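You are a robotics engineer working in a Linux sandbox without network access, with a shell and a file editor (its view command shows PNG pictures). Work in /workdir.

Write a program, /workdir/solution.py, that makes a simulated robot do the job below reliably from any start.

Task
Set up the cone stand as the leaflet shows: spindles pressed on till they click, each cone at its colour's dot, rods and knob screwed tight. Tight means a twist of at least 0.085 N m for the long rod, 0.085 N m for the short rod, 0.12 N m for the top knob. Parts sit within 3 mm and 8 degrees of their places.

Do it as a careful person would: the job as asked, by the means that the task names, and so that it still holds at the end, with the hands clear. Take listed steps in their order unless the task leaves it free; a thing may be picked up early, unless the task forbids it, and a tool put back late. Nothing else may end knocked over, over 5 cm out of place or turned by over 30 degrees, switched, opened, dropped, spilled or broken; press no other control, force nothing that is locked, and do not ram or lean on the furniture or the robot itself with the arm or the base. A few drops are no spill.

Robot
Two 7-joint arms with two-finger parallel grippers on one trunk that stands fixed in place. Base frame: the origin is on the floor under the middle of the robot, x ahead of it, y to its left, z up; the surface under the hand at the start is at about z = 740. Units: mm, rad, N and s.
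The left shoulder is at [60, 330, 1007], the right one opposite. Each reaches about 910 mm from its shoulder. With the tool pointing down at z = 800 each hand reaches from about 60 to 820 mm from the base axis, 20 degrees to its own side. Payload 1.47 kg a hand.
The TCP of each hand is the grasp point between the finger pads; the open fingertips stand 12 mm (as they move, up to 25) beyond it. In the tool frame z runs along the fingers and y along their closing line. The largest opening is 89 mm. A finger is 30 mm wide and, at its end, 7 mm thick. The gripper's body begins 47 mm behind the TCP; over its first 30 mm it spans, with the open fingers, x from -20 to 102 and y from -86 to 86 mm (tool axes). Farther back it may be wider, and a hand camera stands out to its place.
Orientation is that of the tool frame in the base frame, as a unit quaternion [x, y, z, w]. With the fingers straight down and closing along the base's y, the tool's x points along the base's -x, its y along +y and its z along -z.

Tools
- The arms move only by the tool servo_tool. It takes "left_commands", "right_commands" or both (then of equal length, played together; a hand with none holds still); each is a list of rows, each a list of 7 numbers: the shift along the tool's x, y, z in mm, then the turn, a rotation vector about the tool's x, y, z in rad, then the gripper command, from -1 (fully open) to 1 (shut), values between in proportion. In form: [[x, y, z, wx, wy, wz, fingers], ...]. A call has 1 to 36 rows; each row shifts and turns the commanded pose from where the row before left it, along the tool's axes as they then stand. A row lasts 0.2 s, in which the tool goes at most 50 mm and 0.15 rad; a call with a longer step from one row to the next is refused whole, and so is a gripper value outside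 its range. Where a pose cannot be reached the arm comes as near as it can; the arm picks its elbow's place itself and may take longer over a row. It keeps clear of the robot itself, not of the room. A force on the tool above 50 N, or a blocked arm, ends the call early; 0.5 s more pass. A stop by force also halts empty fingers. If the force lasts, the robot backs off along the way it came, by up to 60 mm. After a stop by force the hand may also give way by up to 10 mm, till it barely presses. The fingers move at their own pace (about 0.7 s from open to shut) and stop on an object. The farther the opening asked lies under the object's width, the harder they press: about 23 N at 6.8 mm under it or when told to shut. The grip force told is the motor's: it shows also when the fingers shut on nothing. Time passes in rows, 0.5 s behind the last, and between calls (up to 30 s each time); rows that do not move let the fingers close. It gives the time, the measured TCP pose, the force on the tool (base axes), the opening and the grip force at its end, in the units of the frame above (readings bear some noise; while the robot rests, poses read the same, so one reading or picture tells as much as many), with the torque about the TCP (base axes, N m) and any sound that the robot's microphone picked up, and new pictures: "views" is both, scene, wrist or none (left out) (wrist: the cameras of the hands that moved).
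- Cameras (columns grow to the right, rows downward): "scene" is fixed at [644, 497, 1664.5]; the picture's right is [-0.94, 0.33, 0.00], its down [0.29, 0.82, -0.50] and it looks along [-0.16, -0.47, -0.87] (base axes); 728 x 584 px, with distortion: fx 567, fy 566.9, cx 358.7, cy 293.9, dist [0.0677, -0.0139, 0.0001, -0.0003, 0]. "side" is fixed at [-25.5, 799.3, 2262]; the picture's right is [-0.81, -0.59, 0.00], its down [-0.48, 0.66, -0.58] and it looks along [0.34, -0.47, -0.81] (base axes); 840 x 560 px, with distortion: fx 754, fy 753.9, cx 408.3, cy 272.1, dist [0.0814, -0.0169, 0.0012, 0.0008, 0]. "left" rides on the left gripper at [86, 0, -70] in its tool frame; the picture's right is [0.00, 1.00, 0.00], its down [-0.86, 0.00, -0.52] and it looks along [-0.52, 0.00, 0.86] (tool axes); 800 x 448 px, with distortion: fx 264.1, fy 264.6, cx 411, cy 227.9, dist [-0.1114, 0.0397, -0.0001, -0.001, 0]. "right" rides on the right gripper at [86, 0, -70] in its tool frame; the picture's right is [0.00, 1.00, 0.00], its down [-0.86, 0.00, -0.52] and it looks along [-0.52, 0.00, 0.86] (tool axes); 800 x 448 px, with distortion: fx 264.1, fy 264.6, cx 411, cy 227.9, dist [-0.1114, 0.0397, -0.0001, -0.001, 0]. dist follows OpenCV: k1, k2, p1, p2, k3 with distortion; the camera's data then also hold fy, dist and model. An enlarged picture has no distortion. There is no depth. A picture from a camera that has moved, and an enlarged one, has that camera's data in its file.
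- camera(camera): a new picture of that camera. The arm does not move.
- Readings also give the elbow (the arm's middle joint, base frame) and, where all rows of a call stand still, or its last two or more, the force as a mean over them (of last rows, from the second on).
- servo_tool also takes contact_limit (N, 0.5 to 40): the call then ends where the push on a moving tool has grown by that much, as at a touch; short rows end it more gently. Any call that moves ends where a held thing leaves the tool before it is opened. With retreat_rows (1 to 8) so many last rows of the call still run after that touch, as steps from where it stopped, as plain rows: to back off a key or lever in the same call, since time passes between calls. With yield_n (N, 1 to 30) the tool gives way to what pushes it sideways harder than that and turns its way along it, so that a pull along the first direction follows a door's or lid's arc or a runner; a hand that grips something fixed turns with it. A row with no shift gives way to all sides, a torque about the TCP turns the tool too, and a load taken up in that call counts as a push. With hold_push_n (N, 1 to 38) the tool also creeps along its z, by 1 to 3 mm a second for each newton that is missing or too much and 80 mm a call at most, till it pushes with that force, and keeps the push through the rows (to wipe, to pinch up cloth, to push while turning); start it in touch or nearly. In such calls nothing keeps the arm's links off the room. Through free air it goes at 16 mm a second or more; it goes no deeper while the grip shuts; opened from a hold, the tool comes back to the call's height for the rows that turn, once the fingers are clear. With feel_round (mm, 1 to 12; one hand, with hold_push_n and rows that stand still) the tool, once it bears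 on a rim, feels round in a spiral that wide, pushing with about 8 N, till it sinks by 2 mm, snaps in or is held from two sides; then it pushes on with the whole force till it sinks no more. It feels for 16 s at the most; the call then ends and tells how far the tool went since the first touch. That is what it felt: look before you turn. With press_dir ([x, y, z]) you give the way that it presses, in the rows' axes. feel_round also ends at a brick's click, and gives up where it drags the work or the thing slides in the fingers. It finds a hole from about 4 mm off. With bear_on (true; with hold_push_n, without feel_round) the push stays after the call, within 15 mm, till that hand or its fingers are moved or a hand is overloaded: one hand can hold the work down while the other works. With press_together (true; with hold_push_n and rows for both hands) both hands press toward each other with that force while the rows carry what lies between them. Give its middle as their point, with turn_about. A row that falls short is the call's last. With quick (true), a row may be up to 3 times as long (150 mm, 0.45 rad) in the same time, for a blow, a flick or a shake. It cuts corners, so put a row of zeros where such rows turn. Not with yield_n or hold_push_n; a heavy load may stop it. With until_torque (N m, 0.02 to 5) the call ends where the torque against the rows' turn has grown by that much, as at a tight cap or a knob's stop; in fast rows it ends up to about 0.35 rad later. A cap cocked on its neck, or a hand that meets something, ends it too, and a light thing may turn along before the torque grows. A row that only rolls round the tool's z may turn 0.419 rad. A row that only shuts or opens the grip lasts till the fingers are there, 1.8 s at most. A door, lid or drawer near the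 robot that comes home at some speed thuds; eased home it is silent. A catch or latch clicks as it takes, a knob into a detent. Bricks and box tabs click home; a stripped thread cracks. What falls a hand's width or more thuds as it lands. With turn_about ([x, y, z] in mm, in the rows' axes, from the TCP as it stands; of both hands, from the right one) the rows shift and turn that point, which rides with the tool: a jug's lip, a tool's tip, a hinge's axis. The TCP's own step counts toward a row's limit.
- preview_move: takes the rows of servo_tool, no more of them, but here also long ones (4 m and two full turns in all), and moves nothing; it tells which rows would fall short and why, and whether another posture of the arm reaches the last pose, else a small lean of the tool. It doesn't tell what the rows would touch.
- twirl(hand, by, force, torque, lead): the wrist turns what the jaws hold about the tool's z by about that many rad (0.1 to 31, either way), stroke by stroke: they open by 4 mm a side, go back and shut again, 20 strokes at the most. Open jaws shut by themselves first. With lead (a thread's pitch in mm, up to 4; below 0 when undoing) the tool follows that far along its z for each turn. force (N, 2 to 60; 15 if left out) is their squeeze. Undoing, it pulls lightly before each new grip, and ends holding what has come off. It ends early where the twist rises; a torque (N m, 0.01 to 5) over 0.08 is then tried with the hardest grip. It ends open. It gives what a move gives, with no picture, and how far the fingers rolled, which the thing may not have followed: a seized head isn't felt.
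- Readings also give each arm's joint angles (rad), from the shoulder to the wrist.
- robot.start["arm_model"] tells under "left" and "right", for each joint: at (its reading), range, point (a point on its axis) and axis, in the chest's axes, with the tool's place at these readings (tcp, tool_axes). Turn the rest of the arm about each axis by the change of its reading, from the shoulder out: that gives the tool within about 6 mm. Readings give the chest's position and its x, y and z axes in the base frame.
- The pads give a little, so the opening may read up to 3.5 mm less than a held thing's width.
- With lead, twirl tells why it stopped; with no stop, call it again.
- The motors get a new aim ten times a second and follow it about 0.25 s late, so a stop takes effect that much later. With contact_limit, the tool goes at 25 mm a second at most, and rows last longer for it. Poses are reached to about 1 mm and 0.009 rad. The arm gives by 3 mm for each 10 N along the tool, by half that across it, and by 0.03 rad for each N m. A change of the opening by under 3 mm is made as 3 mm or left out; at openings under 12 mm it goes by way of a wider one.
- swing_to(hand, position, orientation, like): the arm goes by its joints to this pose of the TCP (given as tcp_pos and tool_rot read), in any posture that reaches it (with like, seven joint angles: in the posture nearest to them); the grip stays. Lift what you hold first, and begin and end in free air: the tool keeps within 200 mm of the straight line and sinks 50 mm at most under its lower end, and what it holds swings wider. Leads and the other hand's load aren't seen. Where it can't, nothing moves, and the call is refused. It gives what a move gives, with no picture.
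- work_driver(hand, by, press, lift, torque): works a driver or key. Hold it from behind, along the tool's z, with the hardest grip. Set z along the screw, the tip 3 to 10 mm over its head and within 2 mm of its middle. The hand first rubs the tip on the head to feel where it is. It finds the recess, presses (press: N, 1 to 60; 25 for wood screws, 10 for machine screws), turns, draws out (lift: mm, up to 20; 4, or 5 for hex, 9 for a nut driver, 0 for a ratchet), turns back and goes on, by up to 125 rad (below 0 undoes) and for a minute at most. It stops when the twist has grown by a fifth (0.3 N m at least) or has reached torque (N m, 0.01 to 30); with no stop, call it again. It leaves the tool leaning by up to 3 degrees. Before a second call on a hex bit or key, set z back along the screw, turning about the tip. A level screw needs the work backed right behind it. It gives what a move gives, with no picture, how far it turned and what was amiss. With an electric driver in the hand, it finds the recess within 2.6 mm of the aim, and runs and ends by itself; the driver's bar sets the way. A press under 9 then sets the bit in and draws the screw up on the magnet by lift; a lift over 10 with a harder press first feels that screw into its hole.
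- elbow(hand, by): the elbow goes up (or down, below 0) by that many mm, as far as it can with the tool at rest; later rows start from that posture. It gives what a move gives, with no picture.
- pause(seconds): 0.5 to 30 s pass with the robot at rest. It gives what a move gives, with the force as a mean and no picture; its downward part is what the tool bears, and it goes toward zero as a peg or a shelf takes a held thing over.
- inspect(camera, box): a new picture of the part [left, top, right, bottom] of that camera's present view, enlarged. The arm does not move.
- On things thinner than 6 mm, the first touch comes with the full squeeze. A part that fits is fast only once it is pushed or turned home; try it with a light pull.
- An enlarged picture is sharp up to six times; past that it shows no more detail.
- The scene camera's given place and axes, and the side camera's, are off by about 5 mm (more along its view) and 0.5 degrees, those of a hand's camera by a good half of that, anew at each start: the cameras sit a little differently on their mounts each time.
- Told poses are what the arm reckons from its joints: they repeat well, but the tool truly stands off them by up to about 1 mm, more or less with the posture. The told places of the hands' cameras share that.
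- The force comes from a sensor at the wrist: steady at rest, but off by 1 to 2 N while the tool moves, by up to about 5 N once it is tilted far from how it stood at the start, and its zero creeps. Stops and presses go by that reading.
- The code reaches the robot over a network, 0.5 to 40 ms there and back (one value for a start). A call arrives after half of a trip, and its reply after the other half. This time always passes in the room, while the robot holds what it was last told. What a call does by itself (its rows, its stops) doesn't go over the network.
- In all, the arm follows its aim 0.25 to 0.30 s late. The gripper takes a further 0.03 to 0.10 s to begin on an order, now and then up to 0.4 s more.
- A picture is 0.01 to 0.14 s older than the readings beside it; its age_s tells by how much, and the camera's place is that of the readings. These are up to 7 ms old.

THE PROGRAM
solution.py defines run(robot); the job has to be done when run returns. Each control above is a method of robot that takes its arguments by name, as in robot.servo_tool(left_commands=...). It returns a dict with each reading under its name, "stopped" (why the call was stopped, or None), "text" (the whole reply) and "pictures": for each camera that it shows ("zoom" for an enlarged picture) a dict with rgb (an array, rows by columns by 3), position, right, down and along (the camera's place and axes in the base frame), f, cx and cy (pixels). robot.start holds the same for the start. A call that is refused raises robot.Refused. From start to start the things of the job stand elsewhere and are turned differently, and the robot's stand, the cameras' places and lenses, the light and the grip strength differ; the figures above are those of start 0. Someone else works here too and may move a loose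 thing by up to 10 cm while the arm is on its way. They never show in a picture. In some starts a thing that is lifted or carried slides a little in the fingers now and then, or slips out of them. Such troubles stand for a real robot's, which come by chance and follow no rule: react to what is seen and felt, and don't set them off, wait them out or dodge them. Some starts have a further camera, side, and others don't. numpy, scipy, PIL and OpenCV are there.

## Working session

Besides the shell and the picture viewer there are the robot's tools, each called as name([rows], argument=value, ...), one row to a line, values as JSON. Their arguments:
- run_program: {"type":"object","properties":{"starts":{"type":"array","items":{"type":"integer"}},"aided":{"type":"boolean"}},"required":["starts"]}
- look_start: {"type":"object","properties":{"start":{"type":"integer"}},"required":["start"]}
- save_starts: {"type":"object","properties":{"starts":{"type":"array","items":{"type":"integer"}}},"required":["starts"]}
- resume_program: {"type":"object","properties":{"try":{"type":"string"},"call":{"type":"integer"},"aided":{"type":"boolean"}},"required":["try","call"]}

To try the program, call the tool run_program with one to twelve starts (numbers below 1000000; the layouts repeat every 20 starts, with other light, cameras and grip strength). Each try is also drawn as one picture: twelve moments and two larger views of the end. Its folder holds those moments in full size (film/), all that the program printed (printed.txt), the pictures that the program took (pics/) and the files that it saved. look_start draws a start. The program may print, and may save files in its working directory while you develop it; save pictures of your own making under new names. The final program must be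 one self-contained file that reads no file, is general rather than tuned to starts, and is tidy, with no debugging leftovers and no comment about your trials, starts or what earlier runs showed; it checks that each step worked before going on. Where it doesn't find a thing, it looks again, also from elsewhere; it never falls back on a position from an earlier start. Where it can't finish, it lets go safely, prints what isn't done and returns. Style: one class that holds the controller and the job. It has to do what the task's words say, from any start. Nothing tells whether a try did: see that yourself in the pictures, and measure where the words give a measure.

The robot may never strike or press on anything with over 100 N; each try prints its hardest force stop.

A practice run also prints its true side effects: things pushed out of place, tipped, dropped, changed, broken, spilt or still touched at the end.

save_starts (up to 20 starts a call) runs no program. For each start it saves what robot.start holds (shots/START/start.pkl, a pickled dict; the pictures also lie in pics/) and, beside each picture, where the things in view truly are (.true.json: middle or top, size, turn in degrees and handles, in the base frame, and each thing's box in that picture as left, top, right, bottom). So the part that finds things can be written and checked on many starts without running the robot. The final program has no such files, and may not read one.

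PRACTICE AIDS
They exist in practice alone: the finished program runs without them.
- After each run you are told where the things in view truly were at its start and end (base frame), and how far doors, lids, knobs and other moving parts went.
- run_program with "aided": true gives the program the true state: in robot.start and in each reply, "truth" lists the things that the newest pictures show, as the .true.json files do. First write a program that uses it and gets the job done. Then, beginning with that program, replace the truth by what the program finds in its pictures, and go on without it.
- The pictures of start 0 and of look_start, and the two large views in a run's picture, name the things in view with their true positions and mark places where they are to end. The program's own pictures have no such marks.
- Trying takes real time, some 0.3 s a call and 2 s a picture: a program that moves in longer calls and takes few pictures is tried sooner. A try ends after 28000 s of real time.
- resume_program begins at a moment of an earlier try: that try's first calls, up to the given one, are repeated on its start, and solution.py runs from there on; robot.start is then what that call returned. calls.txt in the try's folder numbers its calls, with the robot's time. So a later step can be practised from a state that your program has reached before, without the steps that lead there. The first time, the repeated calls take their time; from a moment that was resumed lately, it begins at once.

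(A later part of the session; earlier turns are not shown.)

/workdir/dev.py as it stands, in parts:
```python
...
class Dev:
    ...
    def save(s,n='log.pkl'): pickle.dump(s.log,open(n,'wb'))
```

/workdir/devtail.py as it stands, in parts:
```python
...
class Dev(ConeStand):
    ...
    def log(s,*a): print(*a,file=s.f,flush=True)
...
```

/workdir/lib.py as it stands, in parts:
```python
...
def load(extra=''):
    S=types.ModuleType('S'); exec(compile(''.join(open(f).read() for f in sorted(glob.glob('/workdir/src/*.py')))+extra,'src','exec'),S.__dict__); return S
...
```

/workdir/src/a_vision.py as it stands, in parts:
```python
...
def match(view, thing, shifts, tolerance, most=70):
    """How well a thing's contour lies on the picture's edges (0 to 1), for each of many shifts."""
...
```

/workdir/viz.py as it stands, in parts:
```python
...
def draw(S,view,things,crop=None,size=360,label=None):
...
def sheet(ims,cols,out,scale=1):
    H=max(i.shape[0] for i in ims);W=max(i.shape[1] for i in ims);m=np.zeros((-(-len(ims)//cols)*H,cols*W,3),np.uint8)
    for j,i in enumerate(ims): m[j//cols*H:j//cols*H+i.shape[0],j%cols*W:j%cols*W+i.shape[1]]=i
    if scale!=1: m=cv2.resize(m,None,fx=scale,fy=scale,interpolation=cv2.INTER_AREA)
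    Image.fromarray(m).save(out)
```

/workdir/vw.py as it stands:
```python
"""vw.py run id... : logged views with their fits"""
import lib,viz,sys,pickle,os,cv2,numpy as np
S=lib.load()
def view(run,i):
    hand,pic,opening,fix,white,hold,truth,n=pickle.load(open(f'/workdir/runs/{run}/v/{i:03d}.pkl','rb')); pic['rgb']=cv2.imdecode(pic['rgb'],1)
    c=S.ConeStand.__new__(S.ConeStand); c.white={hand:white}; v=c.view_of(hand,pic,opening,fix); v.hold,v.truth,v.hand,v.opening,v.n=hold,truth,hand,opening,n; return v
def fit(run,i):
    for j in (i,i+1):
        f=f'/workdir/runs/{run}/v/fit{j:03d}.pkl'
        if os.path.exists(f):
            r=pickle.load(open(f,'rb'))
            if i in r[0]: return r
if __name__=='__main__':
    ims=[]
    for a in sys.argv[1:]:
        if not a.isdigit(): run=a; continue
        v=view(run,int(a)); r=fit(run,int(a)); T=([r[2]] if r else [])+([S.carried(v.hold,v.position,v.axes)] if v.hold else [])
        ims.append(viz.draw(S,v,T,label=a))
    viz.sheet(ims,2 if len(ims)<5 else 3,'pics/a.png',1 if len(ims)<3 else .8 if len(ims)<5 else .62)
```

```bash
cd /workdir; cat > t22.py <<'EOF'
import vw,viz,cv2,numpy as np,sys
from PIL import Image
ims=[]
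for run,i in (('028_start1',406),('028_start3',322),('028_start3',321),('028_start7',215)):
    try: v=vw.view(run,i); ims.append(viz.draw(vw.S,v,[],label=f'{run[-1]}:{i}'))
    except Exception as e: print(e)
viz.sheet(ims,2,'pics/a.png',.8)
EOF
ls runs/028_start7/film | tail -4; python3 - <<'EOF'
from PIL import Image
import glob
ims=[]
for s in (1,3,7,13):
    f=sorted(glob.glob(f'/workdir/runs/028_start{s}/film/*'))
    im=Image.open(f[-1]); print(f[-1],im.size); ims.append(im)
w,h=ims[0].size
o=Image.new('RGB',(2*w,2*h))
for i,im in enumerate(ims): o.paste(im,((i%2)*w,(i//2)*h))
o.save('/workdir/pics/b.png')
EOF
```

```text
08_1581s.png
09_2184s.png
10_2421s.png
11_2740s.png
/workdir/runs/028_start1/film/11_3888s.png (640, 400)
/workdir/runs/028_start3/film/11_3531s.png (640, 400)
/workdir/runs/028_start7/film/11_2740s.png (640, 400)
/workdir/runs/028_start13/film/11_2303s.png (640, 400)
```

View /workdir/pics/b.png

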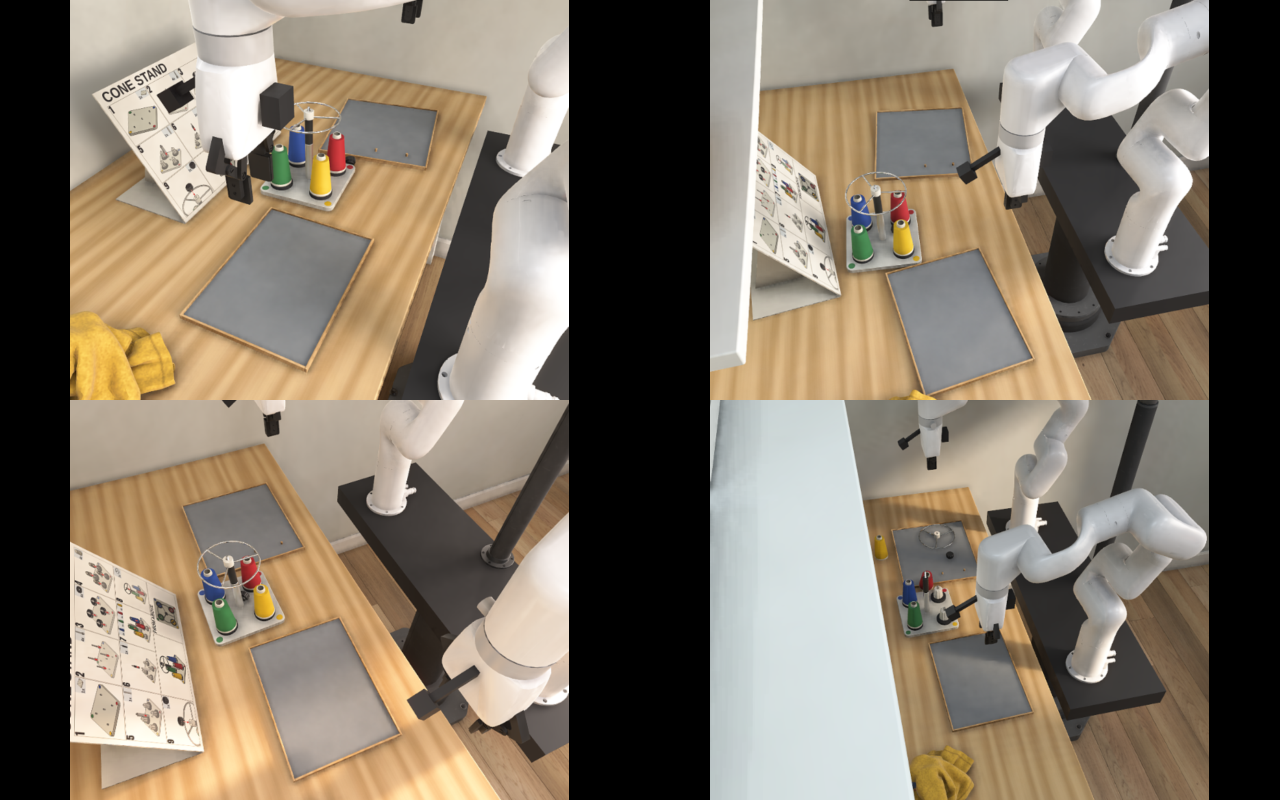

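```bash
cd /workdir; cat > slips.py <<'EOF'
import sys,glob,re
for f in sorted(glob.glob('runs/02[2-9]*/log.txt')+glob.glob('runs/0[3-9]*/log.txt')):
    L=open(f).read().split('\n'); steps=sum(l.startswith('=====') and 'real' in l for l in L)
    for i,l in enumerate(L):
        if 'MISHAP' in l and ('slipped' in l or 'slid' in l) and not any('FORCED' in x for x in L[i-4:i]):
            P=[]
            for x in L[i-1::-1]:
                m=re.match(r'\d+ (\w+) ([lr]) \[([^\]]*)\].* t (\d+)',x)
                if m: P.append((m[1][:2]+m[2],[round(float(v)) for v in m[3].split(',')],m[4]))
                if 'cont=5' in x or len(P)>14: break
            print(f[5:-8],l.split('the ')[1][:14],len(P),P[-1][1:],'->',P[1][1:],P[0][1:])
EOF
python3 slips.py | grep -v "long rod slid"
```

```text
022_start10 spindle slippe 4 ([677, 398, 768], '254') -> ([677, 399, 798], '257') ([677, 399, 797], '258')
022_start14 cone slipped o 3 ([660, -362, 824], '1019') -> ([659, -362, 824], '1020') ([660, -362, 870], '1021')
025_start10 cone slipped o 6 ([736, -308, 825], '1342') -> ([638, -223, 1026], '1348') ([558, -139, 1026], '1350')
025_start12 spindle slippe 5 ([639, 308, 801], '260') -> ([640, 308, 851], '263') ([652, 200, 852], '265')
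025_start14 cone slipped o 4 ([659, -362, 824], '1025') -> ([659, -362, 884], '1029') ([662, -362, 1025], '1031')
025_start19 spindle slippe 9 ([429, -34, 963], '201') -> ([508, -87, 944], '211') ([556, -116, 930], '212')
026_start0 cone slipped o 5 ([702, -190, 824], '1176') -> ([700, -189, 899], '1180') ([611, -138, 908], '1182')
026_start12 holder slipped 4 ([566, 260, 787], '853') -> ([565, 260, 818], '855') ([560, 147, 818], '857')
026_start19 ring slipped o 3 ([463, -424, 777], '1387') -> ([463, -424, 777], '1388') ([462, -424, 808], '1389')
026_start19 knob slid in  15 ([384, -271, 874], '1577') -> ([553, -80, 973], '1600') ([529, -92, 983], '1601')
026_start19 knob slipped o 15 ([556, -77, 980], '1583') -> ([465, 113, 984], '1605') ([462, 128, 992], '1606')
026_start5 spindle slippe 4 ([600, 288, 766], '249') -> ([599, 288, 796], '251') ([600, 288, 796], '252')
026_start5 spindle slippe 4 ([420, 241, 774], '494') -> ([420, 241, 805], '497') ([423, 171, 846], '498')
026_start5 knob slid in  6 ([362, -238, 772], '1513') -> ([424, -109, 945], '1519') ([487, 22, 986], '1520')
028_start1 spindle slippe 6 ([475, 305, 772], '243') -> ([445, 114, 892], '250') ([434, 46, 923], '252')
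028_start1 holder slipped 5 ([651, 180, 782], '1257') -> ([651, 180, 813], '1261') ([584, 132, 836], '1263')
028_start1 cone slid in  8 ([429, -61, 978], '2360') -> ([400, 370, 1060], '2368') ([422, -82, 919], '2371')
028_start13 cone slid in  8 ([610, -201, 824], '1176') -> ([582, -131, 886], '1184') ([554, -59, 919], '1185')
028_start17 spindle slippe 4 ([674, 441, 770], '586') -> ([674, 441, 801], '589') ([632, 358, 828], '591')
028_start4 ring slipped o 6 ([356, -308, 777], '2296') -> ([356, -308, 981], '2302') ([389, -231, 985], '2303')
```

```bash
cd /workdir; W=175 ./lg 028_start13 | awk '/===== [0-9]+ cone for the red/{f=1} f' | grep -E "=====|MISHAP|settle|plan|REFUSED|put_down|SHORTFALL|FORCED|^    cone|HOLD|stopped" | cut -c1-150 | head -24; python3 - <<'EOF'
import pickle,glob
for f in sorted(glob.glob('/workdir/runs/028_start13/v/[0-9]*.pkl'))[-30:-8:3]:
    d=pickle.load(open(f,'rb')); print(f[-7:-4],d[7],[(e['centre'],e['tilt']) for e in d[6] if 'red' in e['name']])
EOF
```

```text
===== 1076 cone for the red corner real 837 
  plan right right [ 516.6 -148.2  746.2] [0.0,0.0,1.0] cost 0.0 {'spin': 3.49,'lean': 0.0} lean 0 True
  settle cone [168] play 0.0 d [-0.2 -0.1 -0. ] axis [0.0,0.0,1.0] score 0.96 red
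  FORCED DROP cone
!!!!! MISHAP 1092 the cone slipped out of the fingers
===== recover 1092
  settle cone [170,171] play 1.5 d [ 1.7 -0.1 -1.2] axis [-0.14,-0.06,0.99] score 0.25 
===== survey 1101
    cone yellow [ 610.5 -293.6  740.1] [-0.0,-0.0,1.0] 0.92 
===== 1205 cone for the red corner real 961 
!!!!! MISHAP 1205 no cone for the red corner is in sight
===== recover 1205
  settle cone [199,200] play 1.5 d [ 1.9  0.  -0.8] axis [-0.13,-0.06,0.99] score 0.26 
===== survey 1216
    cone yellow [ 610.6 -293.8  740.1] [-0.0,0.0,1.0] 0.92 
===== 1320 cone for the red corner real 1132 
!!!!! MISHAP 1320 no cone for the red corner is in sight
===== recover 1320
  settle cone [228,229] play 1.5 d [ 0.  -0.3 -0.8] axis [-0.06,0.01,1.0] score 0.24 
===== survey 1331
    cone yellow [ 610.6 -293.9  740. ] [0.0,-0.0,1.0] 0.92 
===== 1435 cone for the red corner real 1328 
!!!!! MISHAP 1435 no cone for the red corner is in sight
===== recover 1435
313 1665 [([479.0, -88.0, 793.0], 22)]
316 1676 [([479.0, -88.0, 793.0], 22)]
319 1691 [([479.0, -88.0, 793.0], 22)]
322 1702 [([479.0, -88.0, 793.0], 22)]
325 1712 [([479.0, -88.0, 793.0], 22)]
328 1724 [([479.0, -88.0, 793.0], 22)]
331 1740 [([479.0, -88.0, 793.0], 22)]
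334 1750 [([479.0, -88.0, 793.0], 22)]
```

```bash
cd /workdir; W=215 ./lg 028_start17 | grep -E "=====|MISHAP|settle|plan|REFUSED|put_down|SHORTFALL|FORCED|^    (spindle|pad)|cont=5 STOP" | grep -v "play 1.5\|survey\|recover" | sed "s/'//g; s/ stopped in row.*//; s/(.* hand): the force.*//" | awk '/slipped/{n++} n>=2' | awk '/pad for the blue/{f=1} /pad for the yellow/{f=0} /holder for/{exit} !f' | grep -v "^    pad .* 0.[89]" | cut -c1-190 | head -60
```

```text
!!!!! MISHAP 510 the spindle slipped out of the fingers
    spindle  [571.2 390.6 755.9] [0.41,-0.9,-0.13] 0.71 
===== 633 spindle for the yellow corner real 423 
  plan left right [571.2 390.6 755.9] [0.41,-0.9,-0.13] cost 24.7 {floor: 745.07,way: 1.0,pitch: 0.0,rock: 0.0,cover: 19.0,lift: 0.0} lean 0 True
  settle spindle [124,125] play 0.7 d [ 0.3  0.2 -0.8] axis [0.41,-0.9,-0.12] score 0.74 
652 servo l [573.9,387.5,804.9] F [0.6,0.1,0.6] Tz -0.01 o 30.0 j -1.25 t 754 cont=5 STOP 8 
653 servo l [573.6,387.5,805.0] F [0.6,0.4,0.4] Tz 0.0 o 30.0 j -1.248 t 755 cont=5 STOP 3 
654 servo l [573.4,388.0,804.9] F [0.6,0.5,0.1] Tz -0.02 o 30.0 j -1.25 t 756 cont=5 STOP 3 
!!!!! MISHAP 655 the fingers met something beside the spindle
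    spindle  [573.5 391.4 756.3] [0.39,-0.91,-0.13] 0.75 
===== 777 spindle for the yellow corner real 513 
  plan left right [573.5 391.4 756.3] [0.39,-0.91,-0.13] cost 25.7 {floor: 745.07,way: 1.0,pitch: 0.0,rock: 0.0,cover: 13.0,lift: 0.0} lean 0 True
  settle spindle [155,156] play 0.7 d [ 1.   0.2 -1. ] axis [0.38,-0.92,-0.1] score 0.75 
795 servo l [574.3,393.8,805.0] F [0.9,-0.1,0.4] Tz -0.01 o 30.0 j -1.302 t 919 cont=5 STOP 8 
796 servo l [574.1,393.8,805.0] F [0.8,0.3,0.6] Tz 0.0 o 30.0 j -1.3 t 920 cont=5 STOP 3 
797 servo l [574.4,393.7,805.0] F [1.0,0.2,0.5] Tz 0.01 o 30.0 j -1.3 t 921 cont=5 STOP 3 
!!!!! MISHAP 798 the fingers met something beside the spindle
    spindle  [575.  391.7 753.4] [0.35,-0.94,-0.03] 0.72 
===== 920 spindle for the yellow corner real 599 
  plan left right [575.  391.7 753.4] [0.35,-0.94,-0.03] cost 26.2 {floor: 745.07,way: 1.0,pitch: 0.0,rock: -0.14,cover: 19.0,lift: 0.0} lean 0 True
  settle spindle [186,187] play 0.7 d [-0.6  0.3  1.2] axis [0.38,-0.92,-0.09] score 0.77 
939 servo l [582.8,390.9,802.3] F [1.0,0.4,0.9] Tz -0.02 o 30.0 j -1.337 t 1086 cont=5 STOP 8 
940 servo l [583.0,390.9,802.3] F [1.0,0.3,0.9] Tz -0.01 o 30.0 j -1.337 t 1087 cont=5 STOP 3 
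941 servo l [582.9,391.0,802.3] F [1.1,0.4,0.7] Tz 0.0 o 30.0 j -1.337 t 1088 cont=5 STOP 3 
!!!!! MISHAP 942 the fingers met something beside the spindle
    spindle  [573.6 391.7 756.3] [0.39,-0.91,-0.14] 0.74 
===== 1064 spindle for the yellow corner real 693 
  plan left right [573.6 391.7 756.3] [0.39,-0.91,-0.14] cost 26.2 {floor: 745.07,way: 1.0,pitch: 0.0,rock: 0.0,cover: 28.0,lift: 0.0} lean 0 True
  settle spindle [217,218] play 0.7 d [ 0.6  0.5 -1.4] axis [0.38,-0.92,-0.09] score 0.74 
1083 servo l [579.8,380.4,804.9] F [1.0,0.3,0.6] Tz 0.01 o 30.0 j -1.264 t 1248 cont=5 STOP 8 
1084 servo l [579.4,380.5,804.9] F [0.9,0.2,0.7] Tz 0.01 o 30.0 j -1.264 t 1250 cont=5 STOP 3 
1085 servo l [579.6,380.1,805.0] F [1.1,0.1,0.6] Tz 0.01 o 30.0 j -1.262 t 1251 cont=5 STOP 3 
!!!!! MISHAP 1086 the fingers met something beside the spindle
    spindle  [573.5 391.5 756.5] [0.39,-0.91,-0.14] 0.74 
===== 1208 spindle for the yellow corner real 784 
  plan left right [573.5 391.5 756.5] [0.39,-0.91,-0.14] cost 27.3 {floor: 745.07,way: 1.0,pitch: 0.25,rock: 0.0,cover: 13.0,lift: 0.0} lean 0 True
  settle spindle [248,249] play 0.7 d [ 0.8  0.2 -1.9] axis [0.38,-0.92,-0.09] score 0.75 
  settle spindle [250,251] play 2.0 d [ 0.8 -0.4 -0.4] axis [0.0,-0.69,0.72] score 0.87 
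  settle stud [253] play 0 d [ 0.1 -0.   0. ] axis [-0.0,-0.0,1.0] score 0.69 
===== 1513 pad for the yellow corner real 990 
  plan left right [546.5 181.6 768. ] [0.67,-0.45,0.59] cost 11.2 {floor: 745.07,way: 1.0,pitch: 0.0,rock: 0.0,cover: 19.5,lift: 0.0} lean 0 True
  settle pad [297,298] play 6.0 d [ 0.2  0.1 -0.5] axis [0.67,-0.43,0.6] score 0.92 
  put_down
  plan left right [444.2  -0.8 759. ] [0.4,-0.69,0.6] cost 11.2 {floor: 739.07,way: 1.0,pitch: 0.0,rock: 0.0,cover: 19.5,lift: 0.0} lean 0 True
  settle pad [299,300] play 0.7 d [-4.5  3.3 -0.3] axis [0.3,-0.82,0.49] score 0.37 
  settle pad [301,302] play 6.0 d [-5.2  8.1 -7.2] axis [0.28,-0.91,0.31] score 0.45 
!!!!! MISHAP 1549 the pad isnt where it was
===== 1673 pad for the yellow corner real 1131 
!!!!! MISHAP 1673 no pad for the yellow corner is in sight
===== 1792 pad for the yellow corner real 1225 
  plan left left [439.    7.7 739.3] [-0.0,0.0,1.0] cost 0.2 {spin: 2.44,lean: 0.0} lean 0 True
  settle pad [361] play 0.0 d [-0.6  0.5  0.1] axis [-0.0,-0.0,1.0] score 0.93 
  settle spindle [363] play 0 d [ 0.3 -0.3  0. ] axis [-0.0,0.0,1.0] score 0.81 
  settle pad [364] play 0 d [-0.  -0.2  0.1] axis [0.0,-0.0,1.0] score 0.90 
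```

```bash
cd /workdir; W=120 ./lg 028_start7 1340 1345 | cut -c1-100; cat > t22.py <<'EOF'
import vw,viz,cv2,numpy as np,sys
run=sys.argv[1]
ims=[cv2.putText(vw.view(run,int(i)).rgb.copy(),i,(5,25),0,.9,(0,255,255),2) for i in sys.argv[2:]]
while len(ims)%3: ims.append(ims[0]*0)
o=np.vstack([np.hstack(ims[i:i+3]) for i in range(0,len(ims),3)])
cv2.imwrite('pics/a.png',cv2.resize(o,None,fx=.6,fy=.6,interpolation=cv2.INTER_AREA)[...,::-1])
EOF
python3 t22.py 028_start7 224 225 226 237 238 239 232 233 236
```

```text
1340 servo r [466.3,-360.3,801.8] F [-0.2,0.2,-0.3] Tz -0.02 o 27.6 j -0.072 t 1731 cont=6
1341 swing r [465.9,-360.8,902.4] F [-0.5,0.1,0.1] Tz -0.01 o 27.6 j [-0.1,-0.1,-0.0,2.4,-0.0,0.9,-0
1342 swing r [521.9,-253.2,944.3] F [0.2,-0.1,-0.1] Tz -0.01 o 27.6 j [0.1,0.0,0.1,2.1,-0.0,1.0,-0.0
  FORCED DROP knob
1343 servo r [579.8,-144.6,987.1] F [-0.2,0.1,-0.3] Tz -0.02 o 34.7 j 0.157 t 1737 heard: thud
1344 servo r [579.7,-144.6,987.1] F [-0.2,0.0,-0.2] Tz -0.02 o 0.0 j 0.157 t 1739
!!!!! MISHAP 1344 the knob slipped out of the fingers
===== recover 1344
1345 swing r [527.0,-163.5,1035.3] F [-0.1,0.4,0.1] Tz -0.03 o 0.0 j [0.4,-0.2,-0.0,2.2,-0.0,0.8,0.4
```

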